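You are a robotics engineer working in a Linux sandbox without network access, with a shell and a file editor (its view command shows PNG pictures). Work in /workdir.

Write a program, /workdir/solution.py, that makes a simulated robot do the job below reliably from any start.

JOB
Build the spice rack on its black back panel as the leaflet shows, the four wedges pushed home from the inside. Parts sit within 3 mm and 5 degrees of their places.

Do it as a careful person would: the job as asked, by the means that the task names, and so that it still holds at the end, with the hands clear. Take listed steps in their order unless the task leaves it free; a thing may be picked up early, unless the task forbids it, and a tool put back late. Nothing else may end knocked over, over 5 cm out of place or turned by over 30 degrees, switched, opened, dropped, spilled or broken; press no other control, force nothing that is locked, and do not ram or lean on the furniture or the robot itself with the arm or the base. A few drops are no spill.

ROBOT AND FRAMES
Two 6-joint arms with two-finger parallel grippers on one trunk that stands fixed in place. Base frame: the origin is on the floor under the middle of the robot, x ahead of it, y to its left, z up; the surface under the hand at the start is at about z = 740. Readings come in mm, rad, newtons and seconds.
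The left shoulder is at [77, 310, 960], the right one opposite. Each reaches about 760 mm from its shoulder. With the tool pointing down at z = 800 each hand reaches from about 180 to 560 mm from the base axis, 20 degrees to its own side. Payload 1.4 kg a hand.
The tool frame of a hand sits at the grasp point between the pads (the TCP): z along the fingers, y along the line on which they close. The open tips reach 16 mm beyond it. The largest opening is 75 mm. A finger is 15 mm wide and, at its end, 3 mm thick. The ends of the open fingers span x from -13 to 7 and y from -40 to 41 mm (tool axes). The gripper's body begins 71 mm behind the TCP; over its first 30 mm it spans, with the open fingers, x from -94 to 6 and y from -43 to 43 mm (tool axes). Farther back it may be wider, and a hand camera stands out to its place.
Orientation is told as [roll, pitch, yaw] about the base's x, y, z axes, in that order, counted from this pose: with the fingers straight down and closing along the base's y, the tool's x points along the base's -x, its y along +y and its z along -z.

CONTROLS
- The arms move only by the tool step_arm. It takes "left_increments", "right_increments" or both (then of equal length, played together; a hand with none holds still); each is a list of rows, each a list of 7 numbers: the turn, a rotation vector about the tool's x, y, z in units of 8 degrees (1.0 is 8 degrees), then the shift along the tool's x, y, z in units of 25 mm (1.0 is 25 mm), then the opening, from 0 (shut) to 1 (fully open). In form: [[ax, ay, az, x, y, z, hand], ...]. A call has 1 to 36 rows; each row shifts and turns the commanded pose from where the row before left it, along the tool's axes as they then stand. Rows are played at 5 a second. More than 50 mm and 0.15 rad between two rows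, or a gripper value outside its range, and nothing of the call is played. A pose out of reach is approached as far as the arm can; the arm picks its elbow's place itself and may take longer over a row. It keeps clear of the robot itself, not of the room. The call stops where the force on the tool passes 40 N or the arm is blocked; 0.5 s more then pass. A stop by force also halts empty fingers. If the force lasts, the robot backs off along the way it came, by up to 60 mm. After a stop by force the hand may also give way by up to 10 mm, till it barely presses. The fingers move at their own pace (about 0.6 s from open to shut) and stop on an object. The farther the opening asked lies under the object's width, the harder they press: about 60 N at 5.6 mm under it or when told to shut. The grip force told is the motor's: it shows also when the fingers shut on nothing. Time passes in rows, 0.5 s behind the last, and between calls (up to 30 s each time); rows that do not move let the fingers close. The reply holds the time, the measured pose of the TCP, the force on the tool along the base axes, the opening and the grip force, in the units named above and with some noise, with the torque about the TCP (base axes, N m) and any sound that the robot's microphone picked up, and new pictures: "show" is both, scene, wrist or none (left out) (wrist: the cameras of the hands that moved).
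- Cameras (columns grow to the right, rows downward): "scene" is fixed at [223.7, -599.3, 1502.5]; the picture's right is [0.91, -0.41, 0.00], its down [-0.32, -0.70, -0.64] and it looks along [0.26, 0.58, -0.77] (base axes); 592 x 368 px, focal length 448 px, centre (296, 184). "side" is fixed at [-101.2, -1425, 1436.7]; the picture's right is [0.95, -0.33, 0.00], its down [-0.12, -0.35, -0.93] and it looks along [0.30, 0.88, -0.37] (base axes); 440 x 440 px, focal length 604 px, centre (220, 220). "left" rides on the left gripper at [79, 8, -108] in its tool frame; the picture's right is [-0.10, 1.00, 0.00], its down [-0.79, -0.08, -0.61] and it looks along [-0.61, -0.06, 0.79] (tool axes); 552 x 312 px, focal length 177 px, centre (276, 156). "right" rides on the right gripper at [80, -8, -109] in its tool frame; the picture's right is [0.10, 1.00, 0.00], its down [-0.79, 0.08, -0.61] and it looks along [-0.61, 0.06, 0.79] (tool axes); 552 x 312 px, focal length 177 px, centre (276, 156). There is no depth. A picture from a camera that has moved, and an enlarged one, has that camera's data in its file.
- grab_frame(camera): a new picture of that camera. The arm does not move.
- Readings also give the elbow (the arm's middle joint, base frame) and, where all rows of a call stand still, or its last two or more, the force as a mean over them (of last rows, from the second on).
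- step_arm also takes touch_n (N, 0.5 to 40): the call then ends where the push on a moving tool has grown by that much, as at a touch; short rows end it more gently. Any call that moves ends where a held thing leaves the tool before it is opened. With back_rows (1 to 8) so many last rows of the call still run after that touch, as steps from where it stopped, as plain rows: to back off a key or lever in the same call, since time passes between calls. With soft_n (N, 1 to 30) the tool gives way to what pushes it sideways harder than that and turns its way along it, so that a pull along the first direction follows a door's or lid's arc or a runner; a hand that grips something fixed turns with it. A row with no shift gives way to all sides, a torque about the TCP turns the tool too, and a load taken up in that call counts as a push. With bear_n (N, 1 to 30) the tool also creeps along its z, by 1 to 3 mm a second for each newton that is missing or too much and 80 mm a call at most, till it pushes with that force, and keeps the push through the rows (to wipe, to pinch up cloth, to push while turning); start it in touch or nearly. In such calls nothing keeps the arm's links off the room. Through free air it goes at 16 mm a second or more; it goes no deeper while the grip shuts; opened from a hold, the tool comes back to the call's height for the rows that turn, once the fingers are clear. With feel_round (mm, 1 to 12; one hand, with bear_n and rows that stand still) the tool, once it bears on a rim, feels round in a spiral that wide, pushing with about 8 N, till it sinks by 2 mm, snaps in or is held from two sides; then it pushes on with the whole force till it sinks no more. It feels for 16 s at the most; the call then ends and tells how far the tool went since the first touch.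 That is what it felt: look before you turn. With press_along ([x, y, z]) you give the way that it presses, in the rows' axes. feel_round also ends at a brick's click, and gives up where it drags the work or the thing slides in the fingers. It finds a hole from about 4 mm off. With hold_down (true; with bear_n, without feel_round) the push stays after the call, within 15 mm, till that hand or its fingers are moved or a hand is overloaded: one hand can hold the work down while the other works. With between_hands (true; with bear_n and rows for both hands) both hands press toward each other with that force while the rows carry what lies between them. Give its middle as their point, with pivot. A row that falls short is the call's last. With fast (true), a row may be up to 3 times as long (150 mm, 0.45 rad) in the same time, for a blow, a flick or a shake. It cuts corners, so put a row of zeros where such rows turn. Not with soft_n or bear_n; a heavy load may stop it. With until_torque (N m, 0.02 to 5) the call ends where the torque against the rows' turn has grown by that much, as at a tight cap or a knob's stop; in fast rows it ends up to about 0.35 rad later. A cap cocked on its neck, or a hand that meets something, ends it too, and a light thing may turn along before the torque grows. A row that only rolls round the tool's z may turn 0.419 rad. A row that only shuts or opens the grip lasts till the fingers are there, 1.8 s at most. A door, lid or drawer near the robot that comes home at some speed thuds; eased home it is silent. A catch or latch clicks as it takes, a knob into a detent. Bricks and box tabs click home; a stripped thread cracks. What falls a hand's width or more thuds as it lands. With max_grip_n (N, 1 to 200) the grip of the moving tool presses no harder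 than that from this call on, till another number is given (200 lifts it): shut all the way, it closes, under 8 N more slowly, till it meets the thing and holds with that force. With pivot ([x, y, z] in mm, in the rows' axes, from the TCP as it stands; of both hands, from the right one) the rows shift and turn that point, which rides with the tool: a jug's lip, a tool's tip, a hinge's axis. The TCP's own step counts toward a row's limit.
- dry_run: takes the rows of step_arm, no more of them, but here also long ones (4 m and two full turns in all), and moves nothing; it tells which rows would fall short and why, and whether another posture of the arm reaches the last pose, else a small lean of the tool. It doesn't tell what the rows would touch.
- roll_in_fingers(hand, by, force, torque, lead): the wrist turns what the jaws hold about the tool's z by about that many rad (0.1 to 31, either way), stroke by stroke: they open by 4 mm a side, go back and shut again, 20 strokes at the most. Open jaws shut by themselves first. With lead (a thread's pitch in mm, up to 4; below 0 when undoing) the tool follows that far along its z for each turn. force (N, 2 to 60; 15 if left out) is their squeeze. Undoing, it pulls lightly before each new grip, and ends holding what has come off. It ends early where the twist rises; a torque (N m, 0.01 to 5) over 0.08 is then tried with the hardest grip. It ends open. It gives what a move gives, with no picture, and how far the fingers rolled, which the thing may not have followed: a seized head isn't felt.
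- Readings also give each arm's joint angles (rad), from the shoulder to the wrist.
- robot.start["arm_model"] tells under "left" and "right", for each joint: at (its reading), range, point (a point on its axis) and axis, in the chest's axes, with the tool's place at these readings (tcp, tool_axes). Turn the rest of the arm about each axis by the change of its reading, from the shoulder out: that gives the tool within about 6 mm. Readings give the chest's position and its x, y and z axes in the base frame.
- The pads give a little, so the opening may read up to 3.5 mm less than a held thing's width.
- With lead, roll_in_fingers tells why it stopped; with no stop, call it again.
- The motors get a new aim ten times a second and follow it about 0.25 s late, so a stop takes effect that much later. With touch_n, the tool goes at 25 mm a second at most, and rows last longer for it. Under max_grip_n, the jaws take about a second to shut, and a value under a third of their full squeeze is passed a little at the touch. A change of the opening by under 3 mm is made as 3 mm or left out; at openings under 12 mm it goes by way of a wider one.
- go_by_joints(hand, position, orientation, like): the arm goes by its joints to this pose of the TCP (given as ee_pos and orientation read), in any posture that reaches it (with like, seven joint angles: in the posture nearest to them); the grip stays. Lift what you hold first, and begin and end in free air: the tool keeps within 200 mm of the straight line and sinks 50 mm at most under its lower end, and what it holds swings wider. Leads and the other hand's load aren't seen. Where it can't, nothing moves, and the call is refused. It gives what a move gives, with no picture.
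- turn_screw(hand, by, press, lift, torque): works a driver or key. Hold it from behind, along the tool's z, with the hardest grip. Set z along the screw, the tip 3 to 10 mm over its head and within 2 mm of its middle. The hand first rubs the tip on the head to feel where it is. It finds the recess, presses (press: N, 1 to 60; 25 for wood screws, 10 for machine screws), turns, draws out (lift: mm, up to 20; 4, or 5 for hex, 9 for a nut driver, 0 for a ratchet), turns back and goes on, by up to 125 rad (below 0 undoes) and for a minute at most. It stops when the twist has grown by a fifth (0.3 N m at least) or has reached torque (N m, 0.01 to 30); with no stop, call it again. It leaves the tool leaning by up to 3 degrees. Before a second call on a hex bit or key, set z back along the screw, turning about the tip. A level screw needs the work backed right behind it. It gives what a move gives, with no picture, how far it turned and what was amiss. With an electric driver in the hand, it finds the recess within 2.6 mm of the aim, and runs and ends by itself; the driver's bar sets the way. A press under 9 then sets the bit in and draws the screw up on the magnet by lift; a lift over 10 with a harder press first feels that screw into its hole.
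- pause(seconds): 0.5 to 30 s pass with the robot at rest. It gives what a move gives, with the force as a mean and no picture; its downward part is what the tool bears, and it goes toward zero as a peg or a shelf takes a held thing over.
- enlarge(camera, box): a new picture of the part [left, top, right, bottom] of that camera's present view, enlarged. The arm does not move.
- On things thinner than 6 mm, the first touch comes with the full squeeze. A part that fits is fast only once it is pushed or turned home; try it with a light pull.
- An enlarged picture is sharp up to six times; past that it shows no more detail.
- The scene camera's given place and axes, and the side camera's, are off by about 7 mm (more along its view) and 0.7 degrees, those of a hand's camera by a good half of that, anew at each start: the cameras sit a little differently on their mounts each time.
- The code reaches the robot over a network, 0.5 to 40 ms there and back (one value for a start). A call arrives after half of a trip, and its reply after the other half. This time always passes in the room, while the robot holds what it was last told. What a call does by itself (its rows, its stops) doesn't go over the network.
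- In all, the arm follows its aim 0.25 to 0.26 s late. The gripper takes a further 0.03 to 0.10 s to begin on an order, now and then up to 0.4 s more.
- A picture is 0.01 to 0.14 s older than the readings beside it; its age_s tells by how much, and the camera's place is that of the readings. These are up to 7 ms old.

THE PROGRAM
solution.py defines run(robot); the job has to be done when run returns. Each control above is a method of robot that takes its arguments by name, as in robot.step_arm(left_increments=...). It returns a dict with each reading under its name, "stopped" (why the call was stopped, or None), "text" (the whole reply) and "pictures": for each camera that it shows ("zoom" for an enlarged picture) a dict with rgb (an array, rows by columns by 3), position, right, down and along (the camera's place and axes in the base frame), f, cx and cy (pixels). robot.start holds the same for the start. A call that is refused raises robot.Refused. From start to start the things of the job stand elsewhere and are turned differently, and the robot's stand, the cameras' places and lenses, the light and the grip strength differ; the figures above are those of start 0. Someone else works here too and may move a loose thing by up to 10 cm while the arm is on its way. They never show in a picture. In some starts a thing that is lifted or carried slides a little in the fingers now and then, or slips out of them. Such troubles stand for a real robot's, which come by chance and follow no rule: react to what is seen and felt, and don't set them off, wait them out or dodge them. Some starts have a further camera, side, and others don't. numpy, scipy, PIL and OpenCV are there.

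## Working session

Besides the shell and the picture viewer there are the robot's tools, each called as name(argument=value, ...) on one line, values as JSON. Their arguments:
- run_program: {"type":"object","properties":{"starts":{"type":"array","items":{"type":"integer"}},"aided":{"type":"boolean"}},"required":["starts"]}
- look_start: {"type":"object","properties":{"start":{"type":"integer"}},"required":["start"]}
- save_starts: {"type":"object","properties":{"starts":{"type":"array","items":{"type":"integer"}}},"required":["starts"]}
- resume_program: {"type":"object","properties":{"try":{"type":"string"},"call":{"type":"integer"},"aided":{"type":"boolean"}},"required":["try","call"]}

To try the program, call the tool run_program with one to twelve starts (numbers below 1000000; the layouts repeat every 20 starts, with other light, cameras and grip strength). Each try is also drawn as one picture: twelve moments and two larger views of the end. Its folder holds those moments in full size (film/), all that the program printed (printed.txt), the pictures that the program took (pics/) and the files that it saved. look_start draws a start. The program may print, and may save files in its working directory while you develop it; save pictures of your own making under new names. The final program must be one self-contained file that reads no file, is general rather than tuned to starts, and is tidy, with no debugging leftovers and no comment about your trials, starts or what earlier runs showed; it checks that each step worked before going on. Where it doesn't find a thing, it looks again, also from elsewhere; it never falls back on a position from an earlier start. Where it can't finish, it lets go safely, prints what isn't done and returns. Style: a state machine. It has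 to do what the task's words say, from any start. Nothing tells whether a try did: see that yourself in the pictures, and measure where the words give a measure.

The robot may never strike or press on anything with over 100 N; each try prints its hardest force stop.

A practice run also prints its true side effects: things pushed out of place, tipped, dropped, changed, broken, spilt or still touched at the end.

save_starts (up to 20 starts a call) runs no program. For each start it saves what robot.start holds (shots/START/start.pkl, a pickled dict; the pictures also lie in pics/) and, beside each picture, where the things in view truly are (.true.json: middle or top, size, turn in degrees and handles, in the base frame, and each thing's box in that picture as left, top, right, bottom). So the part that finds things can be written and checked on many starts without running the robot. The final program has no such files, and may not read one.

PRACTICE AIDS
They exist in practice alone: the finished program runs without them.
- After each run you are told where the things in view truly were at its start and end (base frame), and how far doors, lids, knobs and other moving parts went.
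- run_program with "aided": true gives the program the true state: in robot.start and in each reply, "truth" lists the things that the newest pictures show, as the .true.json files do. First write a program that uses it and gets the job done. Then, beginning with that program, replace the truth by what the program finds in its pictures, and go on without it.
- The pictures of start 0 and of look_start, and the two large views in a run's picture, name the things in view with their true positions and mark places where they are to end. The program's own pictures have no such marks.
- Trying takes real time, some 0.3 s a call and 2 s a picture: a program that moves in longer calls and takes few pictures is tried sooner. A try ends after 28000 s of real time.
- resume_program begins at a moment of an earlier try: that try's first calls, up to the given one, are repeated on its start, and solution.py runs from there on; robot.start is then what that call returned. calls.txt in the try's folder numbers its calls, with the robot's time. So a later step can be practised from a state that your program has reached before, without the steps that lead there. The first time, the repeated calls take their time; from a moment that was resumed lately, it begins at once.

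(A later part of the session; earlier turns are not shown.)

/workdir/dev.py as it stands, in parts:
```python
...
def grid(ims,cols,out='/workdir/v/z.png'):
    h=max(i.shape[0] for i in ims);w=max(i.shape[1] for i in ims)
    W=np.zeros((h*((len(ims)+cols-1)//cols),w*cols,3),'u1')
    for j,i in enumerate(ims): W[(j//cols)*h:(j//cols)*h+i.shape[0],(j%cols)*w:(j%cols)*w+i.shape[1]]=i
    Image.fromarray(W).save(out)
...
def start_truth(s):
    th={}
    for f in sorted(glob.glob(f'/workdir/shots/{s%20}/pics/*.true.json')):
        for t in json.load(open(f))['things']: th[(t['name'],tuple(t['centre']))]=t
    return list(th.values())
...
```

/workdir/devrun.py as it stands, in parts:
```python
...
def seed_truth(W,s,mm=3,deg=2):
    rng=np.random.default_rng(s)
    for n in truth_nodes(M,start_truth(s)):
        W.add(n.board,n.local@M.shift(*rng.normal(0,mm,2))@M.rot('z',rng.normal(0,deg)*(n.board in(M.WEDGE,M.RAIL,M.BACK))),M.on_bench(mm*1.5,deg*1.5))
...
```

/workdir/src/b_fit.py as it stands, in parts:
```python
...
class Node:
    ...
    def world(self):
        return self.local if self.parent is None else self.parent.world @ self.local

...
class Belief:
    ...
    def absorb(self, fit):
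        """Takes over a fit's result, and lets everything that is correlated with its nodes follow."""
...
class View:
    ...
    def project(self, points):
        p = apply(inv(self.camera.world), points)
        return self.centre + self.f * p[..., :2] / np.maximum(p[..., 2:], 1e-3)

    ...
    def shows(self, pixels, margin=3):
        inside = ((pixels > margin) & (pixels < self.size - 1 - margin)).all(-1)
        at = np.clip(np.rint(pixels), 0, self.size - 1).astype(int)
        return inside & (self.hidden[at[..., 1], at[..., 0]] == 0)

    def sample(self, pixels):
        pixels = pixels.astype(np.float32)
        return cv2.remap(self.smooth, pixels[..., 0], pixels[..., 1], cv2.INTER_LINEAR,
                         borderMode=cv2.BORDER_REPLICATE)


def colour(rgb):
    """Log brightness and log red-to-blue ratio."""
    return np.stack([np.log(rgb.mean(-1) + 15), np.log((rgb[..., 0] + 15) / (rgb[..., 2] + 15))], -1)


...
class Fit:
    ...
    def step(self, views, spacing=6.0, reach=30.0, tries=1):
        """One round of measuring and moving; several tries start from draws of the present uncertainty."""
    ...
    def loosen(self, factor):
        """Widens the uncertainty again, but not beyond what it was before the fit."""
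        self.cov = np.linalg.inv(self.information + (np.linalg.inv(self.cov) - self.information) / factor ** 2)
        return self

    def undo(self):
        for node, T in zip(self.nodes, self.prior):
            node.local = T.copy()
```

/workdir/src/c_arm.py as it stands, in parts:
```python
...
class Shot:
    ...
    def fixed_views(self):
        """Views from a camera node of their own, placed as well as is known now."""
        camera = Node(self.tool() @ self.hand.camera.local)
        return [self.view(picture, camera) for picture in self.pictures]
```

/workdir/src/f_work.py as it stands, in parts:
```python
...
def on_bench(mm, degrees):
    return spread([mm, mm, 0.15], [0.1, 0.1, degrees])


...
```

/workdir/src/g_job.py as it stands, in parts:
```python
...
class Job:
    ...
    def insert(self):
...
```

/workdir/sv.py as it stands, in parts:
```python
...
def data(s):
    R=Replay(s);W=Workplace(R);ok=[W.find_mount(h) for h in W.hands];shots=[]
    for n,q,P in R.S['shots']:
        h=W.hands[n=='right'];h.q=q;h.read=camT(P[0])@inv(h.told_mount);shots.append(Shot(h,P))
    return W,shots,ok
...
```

```bash
cd /workdir && cat src/g_job.py
```

```text
# ---------------------------------------------------------------- the joints of the rack

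class Fitting:
    """How a part is worked into its place, in the axes of that place. A leading point of the part goes in first,
    with the part tilted; a push to the side then finds the wall of the hole, and the part is straightened.
    Each stroke is the leading point's offset from its place, the part's tilt, the force, and the share of that
    force which the leading point bears. The whole can be mirrored."""

    def __init__(self, entry, way, lead, mirrors, hover, strokes):
        self.entry, self.way, self.lead = shift(*entry), np.array(way, float), np.array(lead, float)
        self.mirrors = [np.array(m, float) for m in mirrors]
        self.hover, self.strokes = hover, strokes

    def pose(self, mirror, offset, tilt):
        """The part's pose relative to its place."""
        R = (rot("x", tilt[0]) @ rot("y", tilt[1]) @ rot("z", tilt[2]))[:3, :3] * np.outer(mirror, mirror)
        return pose((self.lead + offset) * mirror, R) @ shift(*(-self.lead * mirror))

    def play(self):
        """Covariance of a part that is in its place, but perhaps not quite home."""
        return spread(0.2 + 2 * np.abs(self.way), [0.3, 0.8, 0.2])

    def push(self, mirror, place, T, force, share):
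        """The force and the point where it acts, in the base frame, with the part at pose T."""
        middle = self.way * (self.lead @ self.way)
        return place[:3, :3] @ (force * mirror), apply(T, (middle + share * (self.lead - middle)) * mirror)


def halving_joint(half_span, entry):
    return Fitting((0, 0, entry), (0, 0, -1), (half_span, 0, -30), [(1, 1, 1), (-1, 1, 1)], (0, 0, 68), [
        ((0, 0, 64), (0, 0, 0), (0, 0, 0), 0),
        ((0, 0, 52), (0, 0, 0), (0, 0, 0), 0),
        ((0, 0, 33), (0, 0, 0), (0, 0, 0), 0),
        ((0, 0, 24), (0, 0, 0), (0, 0, 0), 0),
        ((0, 0, 0), (0, 0, 0), (0, 0, -6), 0)])


FITTINGS = {
    SIDE: Fitting((0, 0, 35), (0, 0, -1), (-60, 6, -49), [(1, 1, 1), (1, -1, 1)], (0, 0, 24), [
        ((2.5, -2.5, 15.5), (-8, -3, -0.5), (0, 0, 0), 0),
        ((2.5, -2.5, 10.1), (-8, -3, -0.5), (0, 0, -2), 0.8),
        ((0, 0, 9), (-8, -3, -0.5), (-1.2, 2.3, -2), 0.8),
        ((0, 0, 6.5), (-4.5, -1, 0), (-0.4, 2, -2.5), 0.2),
        ((0, 0, 3), (-1.5, 0, 0), (0, 0.8, -3), 0),
        ((0, 0, 0), (0, 0, 0), (0, 0, -6), 0)]),
    SHELF: halving_joint(SIDE_X, 98),
    DIVIDER: halving_joint(45, 76),
    RAIL: Fitting((0, 0, 42), (0, 0, -1), (SIDE_X, 0, -4.5), [(1, 1, 1), (-1, 1, 1)], (0, 0, 34), [
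        ((2.5, 0, 31.5), (0, 4, 0), (0, 0, 0), 0),
        ((2.5, 0, 25.5), (0, 4, 0), (0, 0, -1.2), 1),
        ((0, 0, 24), (0, 4, 0), (-1.5, 0, -1.2), 1),
        ((0, 0, 20), (0, 2.5, 0), (-0.5, 0, -1.2), 1),
        ((0, 0, 14), (0, 1, 0), (0, 0, -2), 0),
        ((0, 0, 0), (0, 0, 0), (0, 0, -6), 0)]),
    WEDGE: Fitting((-38, 0, 22), (1, 0, 0), (23, 4.5, -11), [(1, 1, 1), (1, -1, 1)], (-37, 0, 5), [
        ((-35, -2.5, 1.2), (0, 0, -12), (0, 0, 0), 0),
        ((-28.6, -2.5, 1.2), (0, 0, -12), (1.2, 0, 0), 0),
        ((-27.5, 0, 1.2), (0, 0, -12), (1.2, 1.2, 0), 0),
        ((-25, 0, 1), (0, 0, -4), (1.5, 0.8, 0), 0),
        ((-17, 0, 0.5), (0, 0, 0), (1.5, 0, 0), 0),
        ((0, 0, 0), (0, 0, 0), (2.5, 0, 0), 0)]),
}


class Slot:
    """A place on the back panel, the ways round that a part may sit in it, and the part that sits there."""

    def __init__(self, board, place, turns=(0,)):
        self.board, self.part = board, None
        self.places = [place @ rot("z", turn) for turn in turns]


def leaflet_order():
    return ([Slot(SIDE, shift(x, 0, 43.5) @ rot("z", 90)) for x in (-SIDE_X, SIDE_X)]
            + [Slot(SHELF, shift(0, y, 36), (0, 180)) for y in SHELF_Y]
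            + [Slot(DIVIDER, shift(0, np.mean(SHELF_Y), 36), (90, -90))]
            + [Slot(RAIL, shift(0, y, 70.5), (0, 180)) for y in RAIL_Y]
            + [Slot(WEDGE, rot("z", turn) @ shift(SIDE_X + 1, way * y, 86)) for turn, way in ((0, 1), (180, -1)) for y in RAIL_Y])


class Errand:
    """One move of one part with one grasp: into a slot, given the place in it, or else to a pose on the bench."""

    def __init__(self, cost, hands, costs, part, target, slot=None):
        row, column = np.unravel_index(costs.argmin(), costs.shape)
        self.cost, self.hand, self.grasp = cost, hands[row], GRASPS[part.board][column]
        self.part, self.target, self.slot = part, target, slot


# ---------------------------------------------------------------- the job

class Job:
    """The state machine. Each state does one step and returns the next state."""

    RACK_X = 415.0
    REGRASP_COST = 2.0

    def __init__(self, robot):
        self.work = Workplace(robot)
        self.hands, self.belief = self.work.hands, self.work.belief
        self.slots, self.back, self.errand = leaflet_order(), None, None

    def run(self, state):
        setbacks = 0
        while state:
            try:
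                state = state()
            except Setback as setback:
                print("Setback:", setback)
                setbacks += 1
                state = self.recover if setbacks < 4 and "left the tool" in str(setback) else None

    def recover(self):
        hand, part = self.errand.hand, self.errand.part
        self.work.let_go(hand, levelled(part.world, BENCH_Z + part.board.size[2] / 2), None, on_bench(10, 10))
        return self.choose if part in self.work.look(hand, [part]) else None

    # -- what is where

    def mounted(self):
        return [slot.part for slot in self.slots if slot.part]

    def loose(self, *boards):
        return [t for t in self.work.standing(*self.mounted()) if t.board in boards]

    def open_slots(self):
        """The slots that the leaflet's present step has still to fill."""
        empty = [slot for slot in self.slots if not slot.part]
        return [slot for slot in empty if slot.board is empty[0].board]

    def building_site(self):
        """Where the back panel should lie so that both hands reach every joint."""
        T = self.back.world
        square = 90 * np.sign(yaw_of(T))
        fixed = self.work.obstacles(self.back, *self.mounted(), *self.loose(RAIL, WEDGE))
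        near_enough = -45 < T[0, 3] - self.RACK_X < 22 and abs(yaw_of(T) - square) < 10 and fixed.room_for(BACK, T) > 6
        if near_enough or self.mounted():
            return T
        sites = [shift(self.RACK_X, y, T[2, 3]) @ rot("z", square) for y in range(-120, 121, 4)]
        return max(sites, key=lambda S: min(fixed.room_for(BACK, S), 40) - 0.05 * abs(S[1, 3]))

    def way_to(self, site):
        """Poses for the back panel on its way to the site, turning early or late as the holders allow."""
        T, fixed = self.back.world, self.work.obstacles(self.back, *self.loose(RAIL, WEDGE))
        steps, turn = np.linspace(0, 1, 13), wrap(yaw_of(site) - yaw_of(T))
        ways = [[shift(*(T[:3, 3] + s * (site - T)[:3, 3])) @ rot("z", yaw_of(T) + turn * s ** power) for s in steps]
                for power in (1, 0.5, 2)]
        return max(ways, key=lambda way: sum(min(fixed.room_for(BACK, S), 10) for S in way))

    def rack_before(self, board, site):
        """The rack as it will stand at the site when the turn of this kind of part has come."""
        earlier = itertools.takewhile(lambda slot: slot.board is not board, self.slots)
        return [Node(site, None, BACK)] + [Node(site @ s.places[0], None, s.board) for s in earlier]

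    # -- choosing what to do

    def placing_costs(self, slots, site, obstacles):
        """For each way of filling one of the slots: the slot, the place, and the costs for each hand and grasp."""
        board = slots[0].board
        fine_work = np.array([grasp.cost for grasp in GRASPS[board]])
        return [(slot, place, access(self.hands, board, site @ place, obstacles, fine_work, site @ place @ FITTINGS[board].entry))
                for slot in slots for place in slot.places]

    def taking_costs(self, part, obstacles):
        return access(self.hands, part.board, part.world, obstacles)

    def spots_for(self, part, keep_free=()):
        """Where a part can be put down: on the bench, or on the back panel while no shelf is on it."""
        spots = self.work.bench.spots(part.board, self.work.standing(part) + list(keep_free))
        if part.board is SIDE:
            obstacles = self.work.obstacles(part)
            poses = [self.back.world @ shift(x, 0, 55) @ rot("z", yaw) for x in (-20, 0, 20) for yaw in range(0, 360, 15)]
            spots += [(T, 0.5) for T in poses if obstacles.room_for(SIDE, T) > 25]
        return spots

    def clearing_errand(self, site, way):
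        """The move of a rail or wedge that is in the back panel's way, or that the rack would put out of reach."""
        swept = [Node(T, None, BACK) for T in way]
        for part in self.loose(RAIL, WEDGE):
            neighbours = [t for t in self.work.standing(part, self.back) if t.board in FIXTURES + (part.board,)]
            rack = self.rack_before(part.board, site)
            later = Obstacles(neighbours + rack, self.work.clutter)
            in_the_way = min(Obstacles([part]).room_for(BACK, T) for T in way) < 10 and site is not self.back.world
            if not in_the_way and self.taking_costs(part, later).min() < 7:
                continue
            now = self.work.obstacles(part)
            slots = [slot for slot in self.slots if slot.board is part.board]
            placing = np.min([costs for _, _, costs in self.placing_costs(slots, site, Obstacles(rack))], axis=0)
            cost, costs, T = stopover(self.hands, part.board, self.spots_for(part, swept), self.taking_costs(part, now),
                                      placing, now, later)
            if T is not None:
                return Errand(cost, self.hands, costs, part, T)
        return None

    def building_errand(self):
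        """The easiest move that brings the leaflet's present step forward."""
        slots = self.open_slots()
        parts = self.loose(slots[0].board)
        ways = self.placing_costs(slots, self.back.world, self.work.obstacles())
        taking = {part: self.taking_costs(part, self.work.obstacles(part)) for part in parts}
        errands = [Errand((taking[part] + placing).min(), self.hands, taking[part] + placing, part, place, slot)
                   for part in parts for slot, place, placing in ways]
        placing = np.min([costs for _, _, costs in ways], axis=0)
        for part in sorted(parts, key=lambda p: taking[p].min()):
            if taking[part].min() + placing.min() + self.REGRASP_COST + 2 < min(e.cost for e in errands):
                others = self.work.obstacles(part)
                cost, costs, T = stopover(self.hands, part.board, self.spots_for(part), taking[part], placing, others, others)
                if T is not None:
                    errands.append(Errand(cost + self.REGRASP_COST, self.hands, costs, part, T))
        best = min(errands, key=lambda e: e.cost, default=None)
        if best is None or not np.isfinite(best.cost):
            raise Setback(f"no {NAMES[slots[0].board]} can be reached")
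        return best

    # -- states

    def choose(self):
        if not self.open_slots():
            return None
        if not self.mounted():
            site = self.building_site()
            self.errand = self.clearing_errand(site, self.way_to(site))
            if self.errand:
                return self.pick_up
            if site is not self.back.world:
                return self.draw_back_near
        self.errand = self.building_errand()
        return self.pick_up

    def draw_back_near(self):
        """Pinches the back panel between a slot and its edge and slides it to the building site."""
        back, site = self.back, self.building_site()
        obstacles, costs = self.work.obstacles(back), 0.0
        for T in self.way_to(site)[::6]:
            costs = access(self.hands, BACK, T, obstacles, costs, T)
        if not np.isfinite(costs.min()):
            raise Setback("the back panel cannot be reached")
        errand = Errand(0, self.hands, costs, back, site)
        hand, grasp = errand.hand, errand.grasp
        self.work.close_on(hand, back, grasp)
        asked = back.world
        for _ in range(7):
            distance, angle = gap(back.world, site)
            if distance < 8 and angle < 3:
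                break
            T = self.way_to(site)[int(np.ceil(12 * min(1, 45 / distance, 9 / (angle + 0.01))))]
            lead = to_vector(inv(back.world) @ asked)
            asked = T @ from_vector(np.r_[lead[:3].clip(-20, 20), lead[3:].clip(-0.1, 0.1)])
            hand.glide(asked @ grasp.tool, speed=50)
            back.local = levelled(hand.pose @ inv(grasp.tool), site[2, 3])
            self.belief.put(back, on_bench(5, 3))
            if back not in self.work.look(hand, [back]):
                break
        self.work.open_and_leave(hand)
        self.belief.widen(back, on_bench(2, 1.5))
        if back not in self.work.look(hand, [back]):
            raise Setback("the back panel is not where it was drawn to")
        return self.choose

    def pick_up(self):
        errand = self.errand
        self.work.take(errand.hand, errand.part, errand.grasp)
        return self.line_up if errand.slot else self.put_down

    def put_down(self):
        self.work.put_down(self.errand.hand, self.errand.target)
        return self.choose

    def place(self):
        return self.back.world @ self.errand.target

    def joint_close_ups(self):
        """Close-ups of the two ends of the errand's part, with what lies under them."""
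        part = self.errand.part
        if part.board is WEDGE:
            return [lambda: apply(self.place(), block((-62, 10), (-20, 20), (-11, 16)))]
        x, z = part.board.size[0] / 2, part.board.size[2] / 2
        return [lambda way=way: np.vstack([apply(T, block((0.15 * way * x, way * x), (-25, 25), [h]))
                                           for T, h in ((part.world, z), (part.world, -z - 12))]) for way in (-1, 1)]

    def line_up(self):
        """Holds the part just before its place and looks at both."""
        hand, part = self.errand.hand, self.errand.part
        fitting, rack = FITTINGS[part.board], [self.back] + self.mounted()
        self.belief.widen(self.back, on_bench(1.0, 0.5))
        if not set(rack) & set(self.work.bring(hand, self.place() @ fitting.entry, rack, [])):
            raise Setback("the rack is not where it was")
        self.work.hold_at(hand, self.place() @ shift(*fitting.hover), 1.5, 0.6)
        self.belief.widen(part, play_in_fingers(part, 0.7, 0.7))
        if part not in self.work.look(hand, [part] + rack, self.joint_close_ups()):
            raise Setback(f"a {NAMES[part.board]} has slipped")
        return self.insert

    def mirrors(self):
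        """The ways of tilting the part, the one that leaves the arm most room first."""
        hand, part = self.errand.hand, self.errand.part
        fitting, obstacles = FITTINGS[part.board], self.work.obstacles()

        def ease(mirror):
            tool = self.place() @ fitting.pose(mirror, *fitting.strokes[1][:2]) @ inv(part.local)
            return min(hand.postures([tool])[1][0], 0.3) + min(obstacles.clearance(tool, hand.width), 3) / 10
        return sorted(fitting.mirrors, key=ease, reverse=True)

    def lag(self, T, point):
        """How far the held part is behind pose T on its way in, at a point of it that is given for that pose."""
        part = self.errand.part
        return (apply(inv(T), point) - apply(inv(T) @ part.world @ inv(T), point)) @ FITTINGS[part.board].way

    def insert(self):
        hand, part, place = self.errand.hand, self.errand.part, self.place()
        fitting, mirror = FITTINGS[part.board], self.mirrors()[0]
        across = place[:3, :3].T[fitting.way == 0]
        self.work.hold_at(hand, place @ fitting.pose(mirror, *fitting.strokes[0][:2]))
        for offset, tilt, force, share in fitting.strokes[1:]:
            T = place @ fitting.pose(mirror, offset, tilt)
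            force, point = fitting.push(mirror, place, T, force, share)
            self.work.carry(hand, T, speed=30, pushes=[(force, point)])
            for shake in (0.7, 1.4):
                if self.lag(T, point) > 3:
                    pushes = [(force + shake * size * axis, point) for axis in across for size in (1, 1, -1, -1, 0)]
                    self.work.carry(hand, *[T] * len(pushes), pushes=pushes)
            if self.lag(T, point) > 5:
                raise Setback(f"a {NAMES[part.board]} does not go in")
        return self.release

    def release(self):
        """Lets the part go and looks whether it sits in its place."""
        errand = self.errand
        hand, part = errand.hand, errand.part
        self.work.carry(hand, self.place())
        self.work.let_go(hand, errand.target, self.back, FITTINGS[part.board].play())
        errand.slot.part = part
        self.belief.widen(self.back, on_bench(3, 1.5))
        if part not in self.work.look(hand, [self.back] + self.mounted(), self.joint_close_ups()):
            raise Setback(f"a {NAMES[part.board]} is not in its place")
        print("off by", np.round(to_vector(inv(errand.target) @ part.local) * [1, 1, 1, 57, 57, 57], 1))
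        part.local = errand.target
        self.belief.put(part, spread(0.25, 0.15))
        return self.choose
```

```bash
cd /workdir && cat dev.py devrun.py ed.py sv.py job0.py solution.py show.py
```

```text
import numpy as np,cv2,pickle,json,glob,os,sys,time
from PIL import Image
def draw(M,view,things,targets=None,scale=1,gamma=.8,spacing=3,label=None):
    im=(255*(view.rgb/255.)**gamma).astype('u1')
    if True:
        im=im.copy();im[cv2.morphologyEx(view.hidden,cv2.MORPH_GRADIENT,np.ones((2,2),'u1'))>0]=(0,160,0)
    im=cv2.resize(im,None,fx=scale,fy=scale,interpolation=cv2.INTER_CUBIC)
    for t in (targets or things):
        pts,px,n,m,e=M.edge_points(view,t,things,spacing*2)
        for p in (px+.5)*scale-.5:
            cv2.circle(im,(int(p[0]*16),int(p[1]*16)),12 if scale>1 else 8,(255,0,0),-1,cv2.LINE_AA,4)
    if label: cv2.putText(im,label,(3,12),0,.42,(255,255,0),1,cv2.LINE_AA)
    return im
def grid(ims,cols,out='/workdir/v/z.png'):
    h=max(i.shape[0] for i in ims);w=max(i.shape[1] for i in ims)
    W=np.zeros((h*((len(ims)+cols-1)//cols),w*cols,3),'u1')
    for j,i in enumerate(ims): W[(j//cols)*h:(j//cols)*h+i.shape[0],(j%cols)*w:(j%cols)*w+i.shape[1]]=i
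    Image.fromarray(W).save(out)
def load(parts):
    import types
    M=types.ModuleType('M');sys.modules['M']=M
    for p in parts:
        f=glob.glob(f'/workdir/src/{p}_*.py')[0]
        exec(compile(open(f).read(),f,'exec'),M.__dict__)
    return M
def camT(p):
    from scipy.spatial.transform import Rotation
    T=np.eye(4);T[:3,:3]=Rotation.from_matrix(np.c_[p['right'],p['down'],p['along']]).as_matrix();T[:3,3]=p['position'];return T
def truth_nodes(M,truth):
    B={'spice rack back':M.BACK,'birch side panel':M.SIDE,'white shelf strip':M.SHELF,'oak guard rail':M.RAIL,'walnut wedge':M.WEDGE,'black divider':M.DIVIDER}
    out=[]
    for t in truth:
        if t['name'] in B:
            c=np.array(t['centre'],float)
            if t['name']=='oak guard rail' and c[2]<750:c[2]=744.5
            n=M.Node(M.shift(*c)@M.rot('z',t['yaw']),None,B[t['name']]);n.name=t['name'];out.append(n)
    return out
def start_truth(s):
    th={}
    for f in sorted(glob.glob(f'/workdir/shots/{s%20}/pics/*.true.json')):
        for t in json.load(open(f))['things']: th[(t['name'],tuple(t['centre']))]=t
    return list(th.values())
np.set_printoptions(precision=2,suppress=True,linewidth=200)
import sys,os,re,pickle,json,time
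sys.path.insert(0,'/workdir')
from dev import *
import dev
M=load('abcdf' if not glob.glob('/workdir/src/g_*') else 'abcdefg' if glob.glob('/workdir/src/e_*') else 'abcdfg')
def start_no(): return int(re.search(r'start(\d+)',os.getcwd()).group(1))
class Counted:
    def __init__(s,robot,n=0): s._r=robot;s.n=n;s.start=robot.start;s.Refused=robot.Refused;s.last=robot.start
    def __getattr__(s,k):
        if k.startswith('__'): raise AttributeError(k)
        f=getattr(s._r,k)
        def g(**a):
            r=f(**a);s.n+=1;s.last=r;return r
        return g
BOARDS={k:v for k,v in M.__dict__.items() if isinstance(v,M.Board)}
def save(obj,robot,tag):
    class P(pickle.Pickler):
        def persistent_id(s,o):
            if o is robot: return 'robot'
            if isinstance(o,M.Board):
                for k,v in BOARDS.items():
                    if v is o: return k
    with open(f'state_{robot.n}.pkl','wb') as f: P(f).dump(obj)
    print(f'[state {robot.n} {tag}]')
def restore(path,robot):
    class U(pickle.Unpickler):
        def persistent_load(s,k): return robot if k=='robot' else BOARDS[k]
    return U(open(path,'rb')).load()
def fmt(T):
    from scipy.spatial.transform import Rotation
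    return '(%.1f %.1f %.1f | %.1f %.1f %.1f)'%(*T[:3,3],*Rotation.from_matrix(T[:3,:3]).as_euler('xyz',degrees=True))
def name(t): return next((k for k,v in BOARDS.items() if v is t.board),'?').lower()
LOOKS=[0];QUIET=[False]
def hook(robot):
    ab=M.Belief.absorb;st=M.Fit.step;un=M.Fit.undo
    def step(s,views,*a,**k):
        s.views=views;return st(s,views,*a,**k)
    def report(fit,tag):
        if isinstance(fit,M.FingerFit) or QUIET[0]: return
        LOOKS[0]+=1
        d=fit.drift().reshape(-1,6)
        big=' '.join('%s %.1f/%.1f'%(name(n) if n.board else 'f',np.linalg.norm(x[:3]),np.degrees(np.linalg.norm(x[3:]))) for n,x in zip(fit.nodes,d) if np.linalg.norm(x[:3])>.7 or np.linalg.norm(x[3:])>.01)
        print(f'  look{LOOKS[0]} c{robot.n} {tag}',' '.join('%s %.2f/%d'%(name(t),fit.found[t],fit.count[t]) for t in fit.targets if fit.count[t]),'| moved',big)
        ims=[draw(M,v,fit.things,fit.targets) for v in fit.views]
        os.makedirs('L',exist_ok=True);grid(ims,2 if len(ims)>1 else 1,f'L/{LOOKS[0]}.png')
    def absorb(s,fit): report(fit,'');ab(s,fit)
    def undo(fit): report(fit,'UNDO');un(fit)
    M.Belief.absorb=absorb;M.Fit.step=step;M.Fit.undo=undo
def seed_truth(W,s,mm=3,deg=2):
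    rng=np.random.default_rng(s)
    for n in truth_nodes(M,start_truth(s)):
        W.add(n.board,n.local@M.shift(*rng.normal(0,mm,2))@M.rot('z',rng.normal(0,deg)*(n.board in(M.WEDGE,M.RAIL,M.BACK))),M.on_bench(mm*1.5,deg*1.5))
globals().update({k:v for k,v in M.__dict__.items() if not k.startswith('__')})
def seed_fixtures(W,s):
    for t in list(W.things):
        if t.board in(SIDE,SHELF,DIVIDER): W.add_holder(t)
    xh=[t for t in W.things if t.board is SIDE][0].world[0,3]
    lf=[t for t in start_truth(s) if t['name']=='leaflet']
    c,yaw=(lf[0]['centre'],lf[0]['yaw']) if lf else ((xh+284,-20),-93)
    W.add(LEAFLET,shift(c[0],c[1],740)@rot('z',yaw)@shift(y=-97)@rot('x',-27)@shift(z=148.5))
    b=W.bench;b.bare=(b.cells[...,0]>xh-265)&(b.cells[...,0]<xh+200)&(b.cells[...,1]>-440)&(b.cells[...,1]<390)
STATES=('choose','draw_back_near','pick_up','put_down','line_up','insert','release')
def gname(e): 
    g=e.grasp;T=g.tool;return '%s %s u%.0f turn%.0f tilt%.0f'%(e.hand.name,name(e.part),(T@[1,0,16,1])[0],yaw_of(T@DOWN),-np.degrees(np.arcsin(T[2,0])))+(' slew%d'%g.slew if g.slew else '')
def trace(robot,states=None,keep=True,strokes=True):
    def wrap_(n):
        f=getattr(Job,n)
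        def g(self):
            if keep and n in('choose','insert','line_up'): 
                with open(os.devnull,'w') as nul:
                    o=sys.stdout;sys.stdout=nul;save(self,robot,n);sys.stdout=o
            t=time.time();c=robot.n
            if n not in('choose',): print(f'{n} c{c}')
            r=f(self)
            if n=='choose':
                e=self.errand
                print(f'choose c{c} {time.time()-t:.0f}s ->',r and r.__name__,*((gname(e),'cost %.1f'%e.cost,'from',fmt(e.part.world),'SLOT' if e.slot else 'to',fmt(e.target)) if e and r and r.__name__=='pick_up' else ()))
            return r
        g.__name__=n;setattr(Job,n,g)
    for n in states or STATES: wrap_(n)
    if strokes:
        car=Workplace.carry
        def carry(W,hand,*T,**k):
            car(W,hand,*T,**k)
            if k.get('pushes'): print('   stroke',len(T),fmt(inv(T[-1])@hand.held.world),'Fz',hand.force[2],'w',hand.width)
        Workplace.carry=carry
def resume(robot,run,n,state,**k):
    robot=Counted(robot,n);hook(robot);trace(robot,**k)
    J=restore(glob.glob(f'/workdir/runs/{run}_*')[0]+f'/state_{n}.pkl',robot)
    for t in J.work.things: assert t.board in BOARDS.values()
    J.run(getattr(J,state))
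def sub(f,a,b,n=1):
    f='/workdir/src/'+[x for x in __import__('os').listdir('/workdir/src') if x.startswith(f+'_')][0] if len(f)==1 else f
    s=open(f).read();assert s.count(a)==n,(f,a,s.count(a));open(f,'w').write(s.replace(a,b))
def between(f,a,b,new):
    """replace from the start of a up to (not including) b"""
    f='/workdir/src/'+[x for x in __import__('os').listdir('/workdir/src') if x.startswith(f+'_')][0] if len(f)==1 else f
    s=open(f).read();assert s.count(a)==1,(f,a,s.count(a));i=s.index(a);j=s.index(b,i+1) if b else len(s);open(f,'w').write(s[:i]+new+s[j:])
"""offline survey data"""
from devrun import *
def pic(f):
    j=json.load(open(f.replace('.png','.json')));j['rgb']=np.array(Image.open(f).convert('RGB'));return j
class Replay:
    def __init__(r,s):
        r.d=glob.glob(f'/workdir/runs/022_start{s}')[0];r.S=pickle.load(open(r.d+'/S.pkl','rb'));r.start=r.S['start'];r.q=sorted(glob.glob(r.d+'/pics/00[1-4]*.png'))
    def grab_frame(r,camera): return {'pictures':{camera:pic(r.q.pop(0))}}
    def enlarge(r,camera,box): return {'pictures':{'zoom':pic(r.q.pop(0))}}
def data(s):
    R=Replay(s);W=Workplace(R);ok=[W.find_mount(h) for h in W.hands];shots=[]
    for n,q,P in R.S['shots']:
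        h=W.hands[n=='right'];h.q=q;h.read=camT(P[0])@inv(h.told_mount);shots.append(Shot(h,P))
    return W,shots,ok
if __name__=='__main__':
  for s in (21,22,24,25,30,38):
    W,shots,ok=data(s);seed_truth(W,s,0,0);back=[t for t in W.things if t.board is BACK][0];W.belief.put(back,on_bench(.1,.1));out=[]
    for k in (0,7,1,8,4,11,6,13,3,10,2,9,5,12):
        v=shots[k].views();fit=Fit(W.belief,[back],W.things,v);fit.step(v[:1],8,40,200).loosen(8).step(v[:1],6,10).loosen(2).step(v,8,6)
        out.append('%.2f/%d'%(fit.found[back],fit.count[back]))
        W.belief.absorb(fit) if fit.found[back]>.45 and fit.count[back]>30 else fit.undo()
    print(s,ok,*out)
    seed_fixtures(W,s);T={}
    for sh in shots:
        v=sh.fixed_views()[0];px=np.indices((138,78)).reshape(2,-1).T*4.+2;px=px[v.shows(px)];r=v.rays(px);o=v.camera.world[:3,3]
        t,m=cast(W.things,o,r);P=o+t.clip(0,5000)[:,None]*r;xh=[t for t in W.things if t.board is SIDE][0].world[0,3]
        ok=(P[:,0]>xh-230)&(P[:,0]<xh+170)&(P[:,1]>-400)&(P[:,1]<340)
        rgb=v.sample(px[None])[0];tone=np.c_[colour(rgb),np.log((rgb[:,1]+15)**2/(rgb[:,0]+15)/(rgb[:,2]+15))/2];ref=np.median(tone[ok&(m==BENCH)],0)
        T.setdefault('ref',[]).append(ref[None])
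        for k in range(7): T.setdefault(k,[]).append(tone[ok&(m==k)]-ref)
    if s in(21,25,30,38):
      for k,n in zip(['ref',*range(7)],'ref bench ply navy birch white oak walnut'.split()):
        x=np.vstack(T[k]);print('   ',n,*np.percentile(x,[5,25,50,75,95],axis=0).T)
import sys;sys.path.insert(0,'/workdir')
from devrun import *
def run(robot):
    robot=Counted(robot,45);hook(robot);trace(robot)
    W=restore('/workdir/runs/013_start0/state_45.pkl',robot)
    W.bench,W.clutter=BenchMap(),np.zeros((0,3))
    for h in W.hands: h.grasp=None
    seed_fixtures(W,0)
    J=Job.__new__(Job);J.work=W;J.hands,J.belief=W.hands,W.belief;J.slots=leaflet_order();J.errand=None
    J.back=[t for t in W.things if t.board is BACK][0]
    J.run(J.choose)
import sys;sys.path.insert(0,'/workdir')
from devrun import *
POSES=[(340,70,960,-20,-5),(400,230,950,-75,0),(470,330,930,-25,15),(330,300,950,20,-5),(440,70,940,45,10),(270,110,950,60,-15),(250,170,960,-30,-18)]
def run(robot):
    W=Workplace(robot);S={'start':{k:v for k,v in robot.start.items()},'shots':[],'mount':{}}
    print([W.find_mount(h) for h in W.hands])
    for h in W.hands:
        S['mount'][h.name]=(h.camera.local.copy(),W.belief.of(h.camera));W.make_way_for(h)
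        for x,y,z,yaw,tilt in POSES:
            W.travel(h,shift(x,y*h.side,z)@rot('z',yaw*h.side)@rot('y',-tilt)@DOWN)
            P=[robot.grab_frame(camera=h.name)['pictures'][h.name]]+[robot.enlarge(camera=h.name,box=b)['pictures']['zoom'] for b in([40,0,300,147],[252,0,512,147])]
            S['shots'].append((h.name,h.q.copy(),P))
    pickle.dump(S,open('S.pkl','wb'))
from dev import *
r=sys.argv[1];d=glob.glob(f'/workdir/runs/{r}_*')[0];ims=[]
for n in sys.argv[2:]:
    im=np.array(Image.open(f'{d}/L/{n}.png'));t=[im[y:y+312,x:x+552][::-1,::-1].copy() for y in range(0,im.shape[0],312) for x in range(0,im.shape[1],552)]
    t=[x for x in t if x.any()];cv2.putText(t[0],n,(3,14),0,.5,(255,255,0),1);ims+=t
grid(ims,3)
```

View /workdir/start0/pics/000_scene.png

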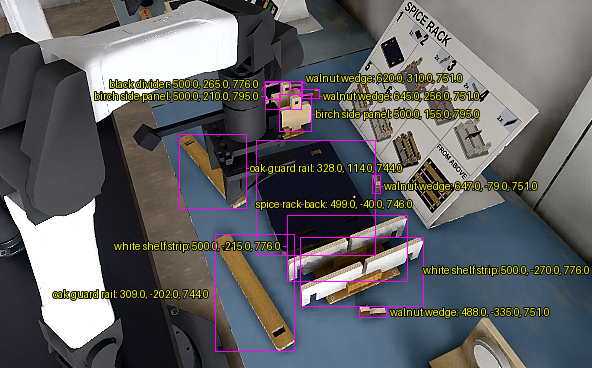

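```bash
cd /workdir && cat > /tmp/a.py <<'E'
import sys;sys.path.insert(0,'/workdir')
from sv import *
W,shots,ok=data(21)
grid([s.pictures[0]['rgb'][::-1,::-1] for s in shots],3)
for s in range(20):
    print(s,[(t['name'].split()[-1],*[round(c) for c in t['centre'][:2]],round(t['yaw'])) for t in start_truth(s) if t['name'] in('spice rack back','walnut wedge','oak guard rail')])
E
python3 /tmp/a.py
```

```text
0 [('back', 499, -40, -95), ('rail', 328, 114, 103), ('wedge', 645, 256, 160), ('wedge', 620, 310, -15), ('rail', 309, -202, -82), ('wedge', 488, -335, -18), ('wedge', 647, -79, 67)]
1 [('back', 518, -74, -112), ('rail', 296, 80, -89), ('wedge', 373, 225, -143), ('wedge', 695, 181, -15), ('rail', 320, -203, -79), ('wedge', 438, -394, -154), ('wedge', 341, -378, -169)]
2 [('back', 530, -10, 93), ('rail', 321, 122, -104), ('wedge', 384, 324, 114), ('wedge', 667, 199, -18), ('rail', 318, -216, 86), ('wedge', 303, -388, -104), ('wedge', 385, -374, 50)]
3 [('back', 462, -14, -91), ('rail', 278, 142, -87), ('wedge', 289, 347, 77), ('wedge', 591, 291, -119), ('rail', 275, -205, -84), ('wedge', 581, -181, -6), ('wedge', 452, -393, -31)]
4 [('back', 526, -18, -86), ('rail', 312, 116, -102), ('wedge', 659, 339, 7), ('wedge', 530, 345, -93), ('rail', 341, -267, 91), ('wedge', 391, 4, -93), ('wedge', 639, -181, 172)]
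5 [('back', 491, -22, 96), ('rail', 297, 85, 79), ('wedge', 708, 268, 7), ('wedge', 681, 360, 63), ('rail', 300, -285, -104), ('wedge', 635, -60, 114), ('wedge', 512, -328, -145)]
6 [('back', 454, -25, -99), ('rail', 277, 123, -84), ('wedge', 567, 324, 72), ('wedge', 477, 328, -9), ('rail', 276, -249, 87), ('wedge', 293, -71, 73), ('wedge', 564, -381, 108)]
7 [('back', 528, -33, -101), ('rail', 610, 311, 177), ('wedge', 367, 252, -81), ('wedge', 539, 368, -155), ('rail', 324, -38, 67), ('wedge', 475, -367, 4), ('wedge', 511, -424, -64)]
8 [('back', 519, -20, -87), ('rail', 362, 146, -88), ('wedge', 297, 280, -127), ('wedge', 657, 348, 94), ('rail', 299, -182, -88), ('wedge', 502, -362, -11), ('wedge', 482, -427, 142)]
9 [('back', 524, -26, -91), ('rail', 331, 78, -82), ('wedge', 408, 336, -141), ('wedge', 675, 216, -42), ('rail', 334, -193, -85), ('wedge', 616, -366, 86), ('wedge', 440, -343, 156)]
10 [('back', 382, -19, -89), ('rail', 226, 82, -95), ('wedge', 501, 310, -164), ('wedge', 210, 279, 101), ('rail', 218, -194, -96), ('wedge', 317, -353, 88), ('wedge', 519, -359, -128)]
11 [('back', 539, -89, -88), ('rail', 317, 42, 101), ('wedge', 337, 268, 64), ('wedge', 443, 277, 47), ('rail', 306, -230, -95), ('wedge', 461, -393, 119), ('wedge', 581, -406, 99)]
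12 [('back', 505, -33, -80), ('rail', 329, 101, -93), ('wedge', 471, 355, -161), ('wedge', 597, 260, -40), ('rail', 319, -214, -79), ('wedge', 396, -394, -58), ('wedge', 518, -390, 108)]
13 [('back', 542, -24, -93), ('rail', 335, 208, -99), ('wedge', 505, 336, 36), ('wedge', 671, 273, -49), ('rail', 332, -284, 85), ('wedge', 437, -329, -19), ('wedge', 382, -117, 147)]
14 [('back', 479, -37, -94), ('rail', 291, 88, 92), ('wedge', 641, 319, 134), ('wedge', 322, 354, 131), ('rail', 260, -291, -84), ('wedge', 270, -120, 42), ('wedge', 344, -322, -32)]
15 [('back', 510, -17, -105), ('rail', 274, 209, -93), ('wedge', 354, 236, -6), ('wedge', 360, 186, -155), ('rail', 345, -180, -90), ('wedge', 298, -239, 70), ('wedge', 584, -418, -37)]
16 [('back', 543, -26, -93), ('rail', 304, 103, -91), ('wedge', 380, 252, -40), ('wedge', 333, 287, -86), ('rail', 332, -195, -96), ('wedge', 495, -410, 57), ('wedge', 452, -333, -70)]
17 [('back', 489, -35, -88), ('rail', 278, 103, 73), ('wedge', 302, 356, 114), ('wedge', 428, 334, 162), ('rail', 260, -169, -93), ('wedge', 477, -420, 70), ('wedge', 385, -416, -109)]
18 [('back', 509, -72, -91), ('rail', 311, 48, -102), ('wedge', 678, 206, -8), ('wedge', 475, 281, -76), ('rail', 321, -261, -92), ('wedge', 419, -420, -159), ('wedge', 426, -235, 166)]
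19 [('back', 486, -11, -91), ('rail', 338, 120, 89), ('wedge', 345, 278, -7), ('wedge', 406, 323, -71), ('rail', 323, -168, -92), ('wedge', 472, -373, 100), ('wedge', 522, -355, -28)]
```

View /workdir/v/z.png

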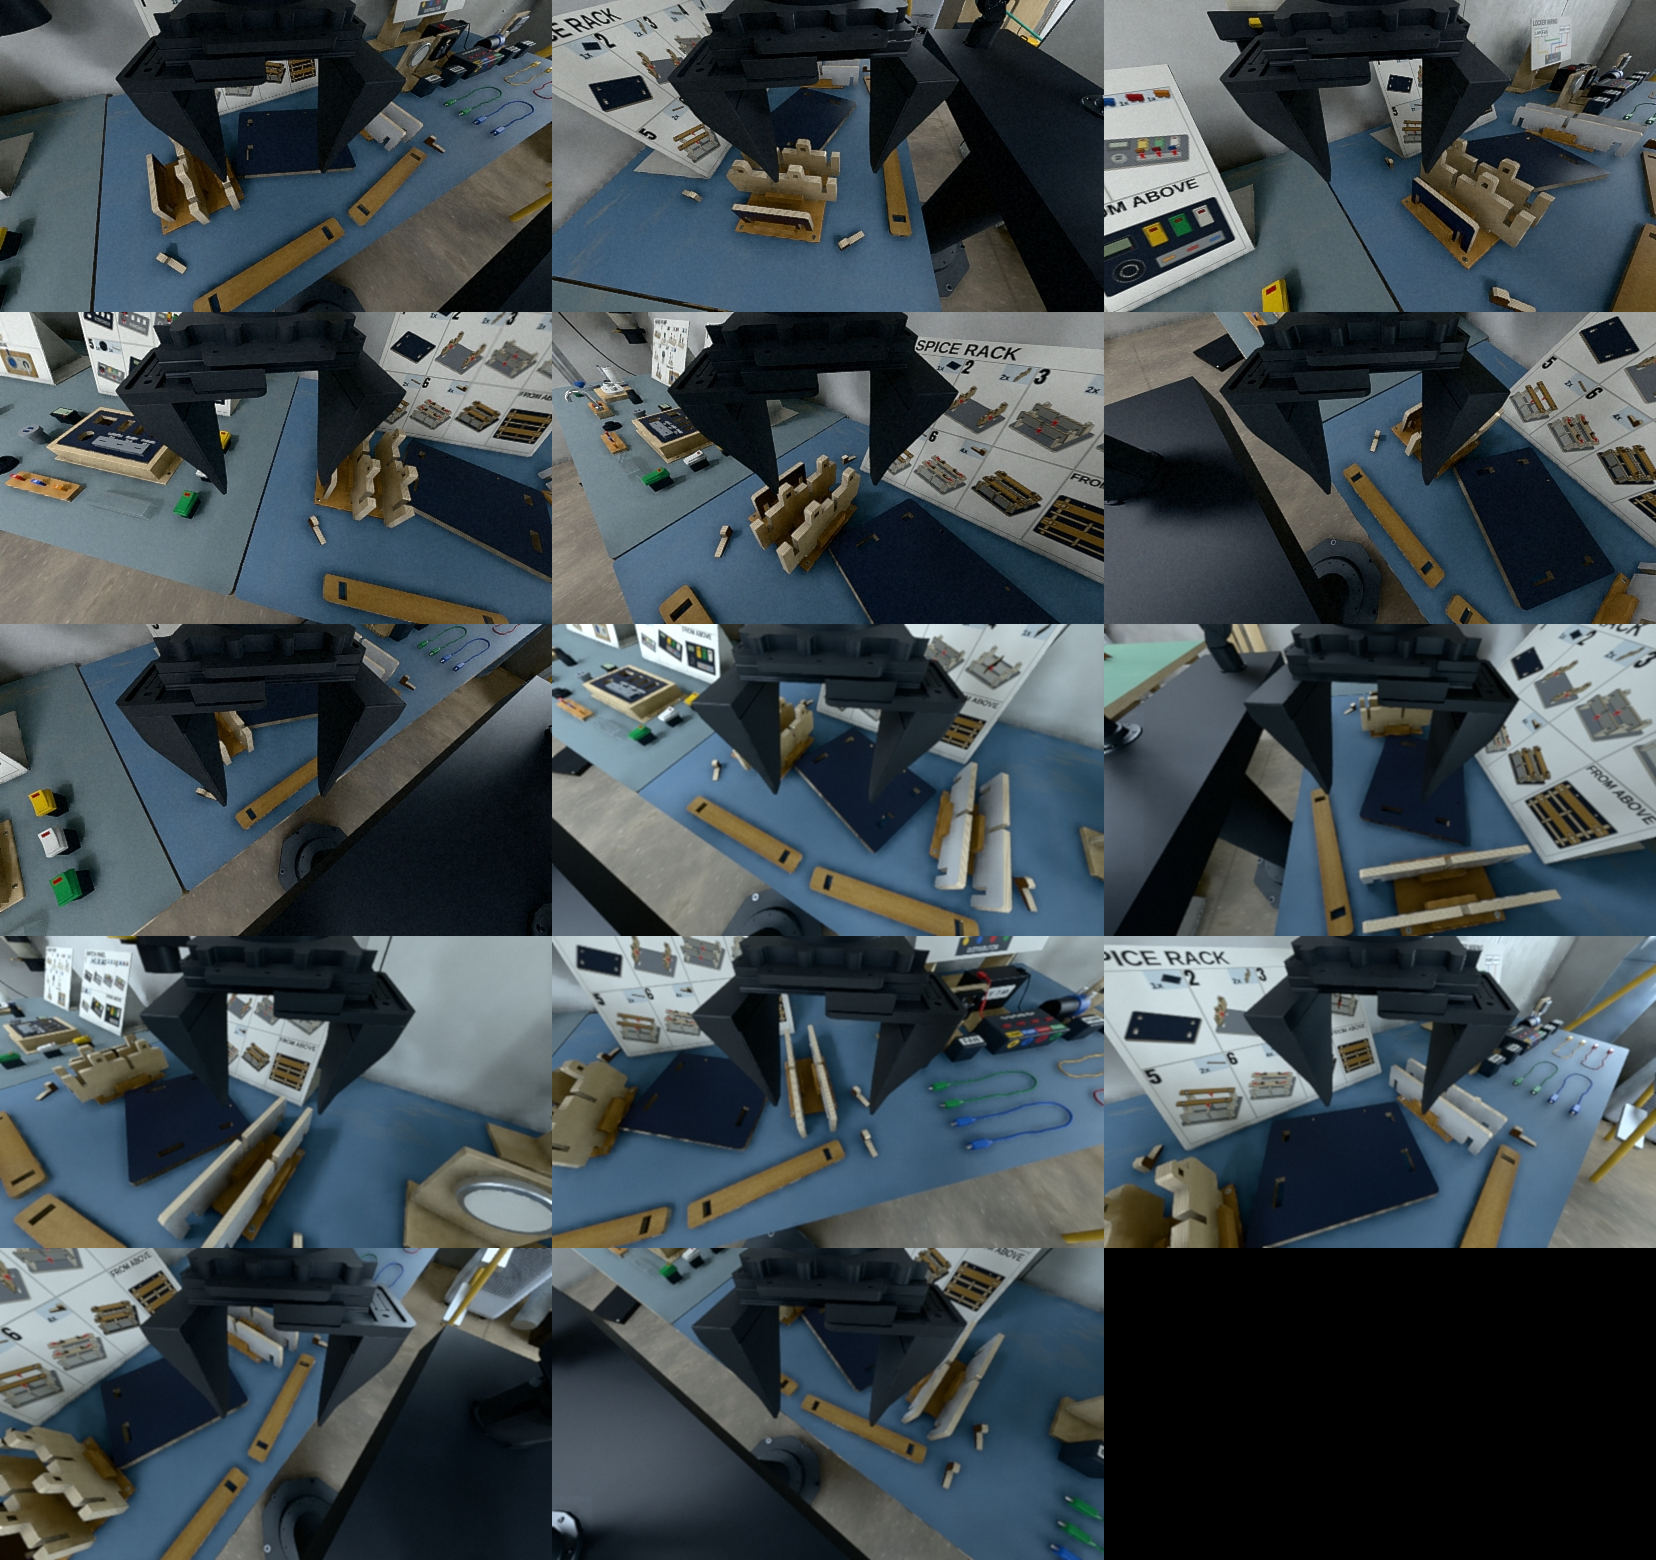

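```bash
cd /workdir && cat > /tmp/a.py <<'E'
import sys;sys.path.insert(0,'/workdir')
from sv import *
PITCH=2.
cells=np.indices((360,600)).transpose(1,2,0)*PITCH+[120,-600]
def tones(v):
    rgb=v.smooth+15
    return np.dstack([colour(v.smooth),np.log(rgb[...,1]**2/rgb[...,0]/rgb[...,2])/2])
def grid_px(v,z):
    P=np.dstack([cells,np.full(cells.shape[:2],z)]);px=v.project(P)
    d=np.linalg.norm(P-v.camera.world[:3,3],axis=2)
    return px.astype('f4'),v.shows(px)/(1+(d/450)**6)
def sweep(views,ev,z,k=3):
    a=b=0
    for v,e in zip(views,ev):
        px,w=grid_px(v,z);a=a+w*(1-cv2.remap(e,px[...,0],px[...,1],1));b=b+w
    return np.exp(-k*(a+.3)/(b+.4))
ims=[]
for s in (21,30):
    W,shots,ok=data(s)
    views=[sh.fixed_views()[0] for sh in shots];T=[tones(v) for v in views]
    for hand in (slice(0,7),slice(7,14)):
        c=[]
        for v,t in zip(views[hand],T[hand]):
            px=v.project(np.dstack([cells,np.full(cells.shape[:2],740)])[60:260:4,100:500:4].reshape(-1,3));px=px[v.shows(px)];c.append(v.sample(px[None])[0])
        c=np.vstack(c);blue=c[:,2]-c[:,0];c=c[blue>np.percentile(blue,50)];ref=np.median(np.c_[colour(c),np.log((c[:,1]+15)**2/(c[:,0]+15)/(c[:,2]+15))/2],0);print(ref)
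        for t in T[hand]: t-=ref
    navy=[(np.clip((-t[...,0]-.4)/.3,0,1)*np.clip((.5-t[...,1])/.2,0,1)).astype('f4') for t in T]
    warm=[np.clip((t[...,1]-.15)/.25,0,1).astype('f4') for t in T]
    L=[sweep(views,navy,752,2)]
    seed_truth(W,s,0,0);back=[t for t in W.things if t.board is BACK][0];W.belief.put(back,on_bench(.1,.1))
    for k in (0,7,1,8,4,11,6,13,3,10,2,9,5,12):
        v=shots[k].views()[:1];fit=Fit(W.belief,[back],W.things,v);fit.step(v[:1],8,40,200).loosen(8).step(v[:1],6,10).loosen(2).step(v,8,6)
        W.belief.absorb(fit) if fit.found[back]>.45 and fit.count[back]>30 else fit.undo()
    views=[sh.fixed_views()[0] for sh in shots]
    L+=[sweep(views,warm,z) for z in (746,762,806,817.5,844)]
    ims+=[np.dstack([(l[::-1,::-1]*255).astype('u1')]*3) for l in L]
grid(ims,3)
E
time python3 /tmp/a.py
```

```text
[ 4.58 -0.49  0.05]
[ 4.63 -0.55  0.05]
[ 4.63 -0.24  0.01]
[ 4.49 -0.29  0.01]
real	0m6.110s
user	0m6.066s
sys	0m0.336s
```

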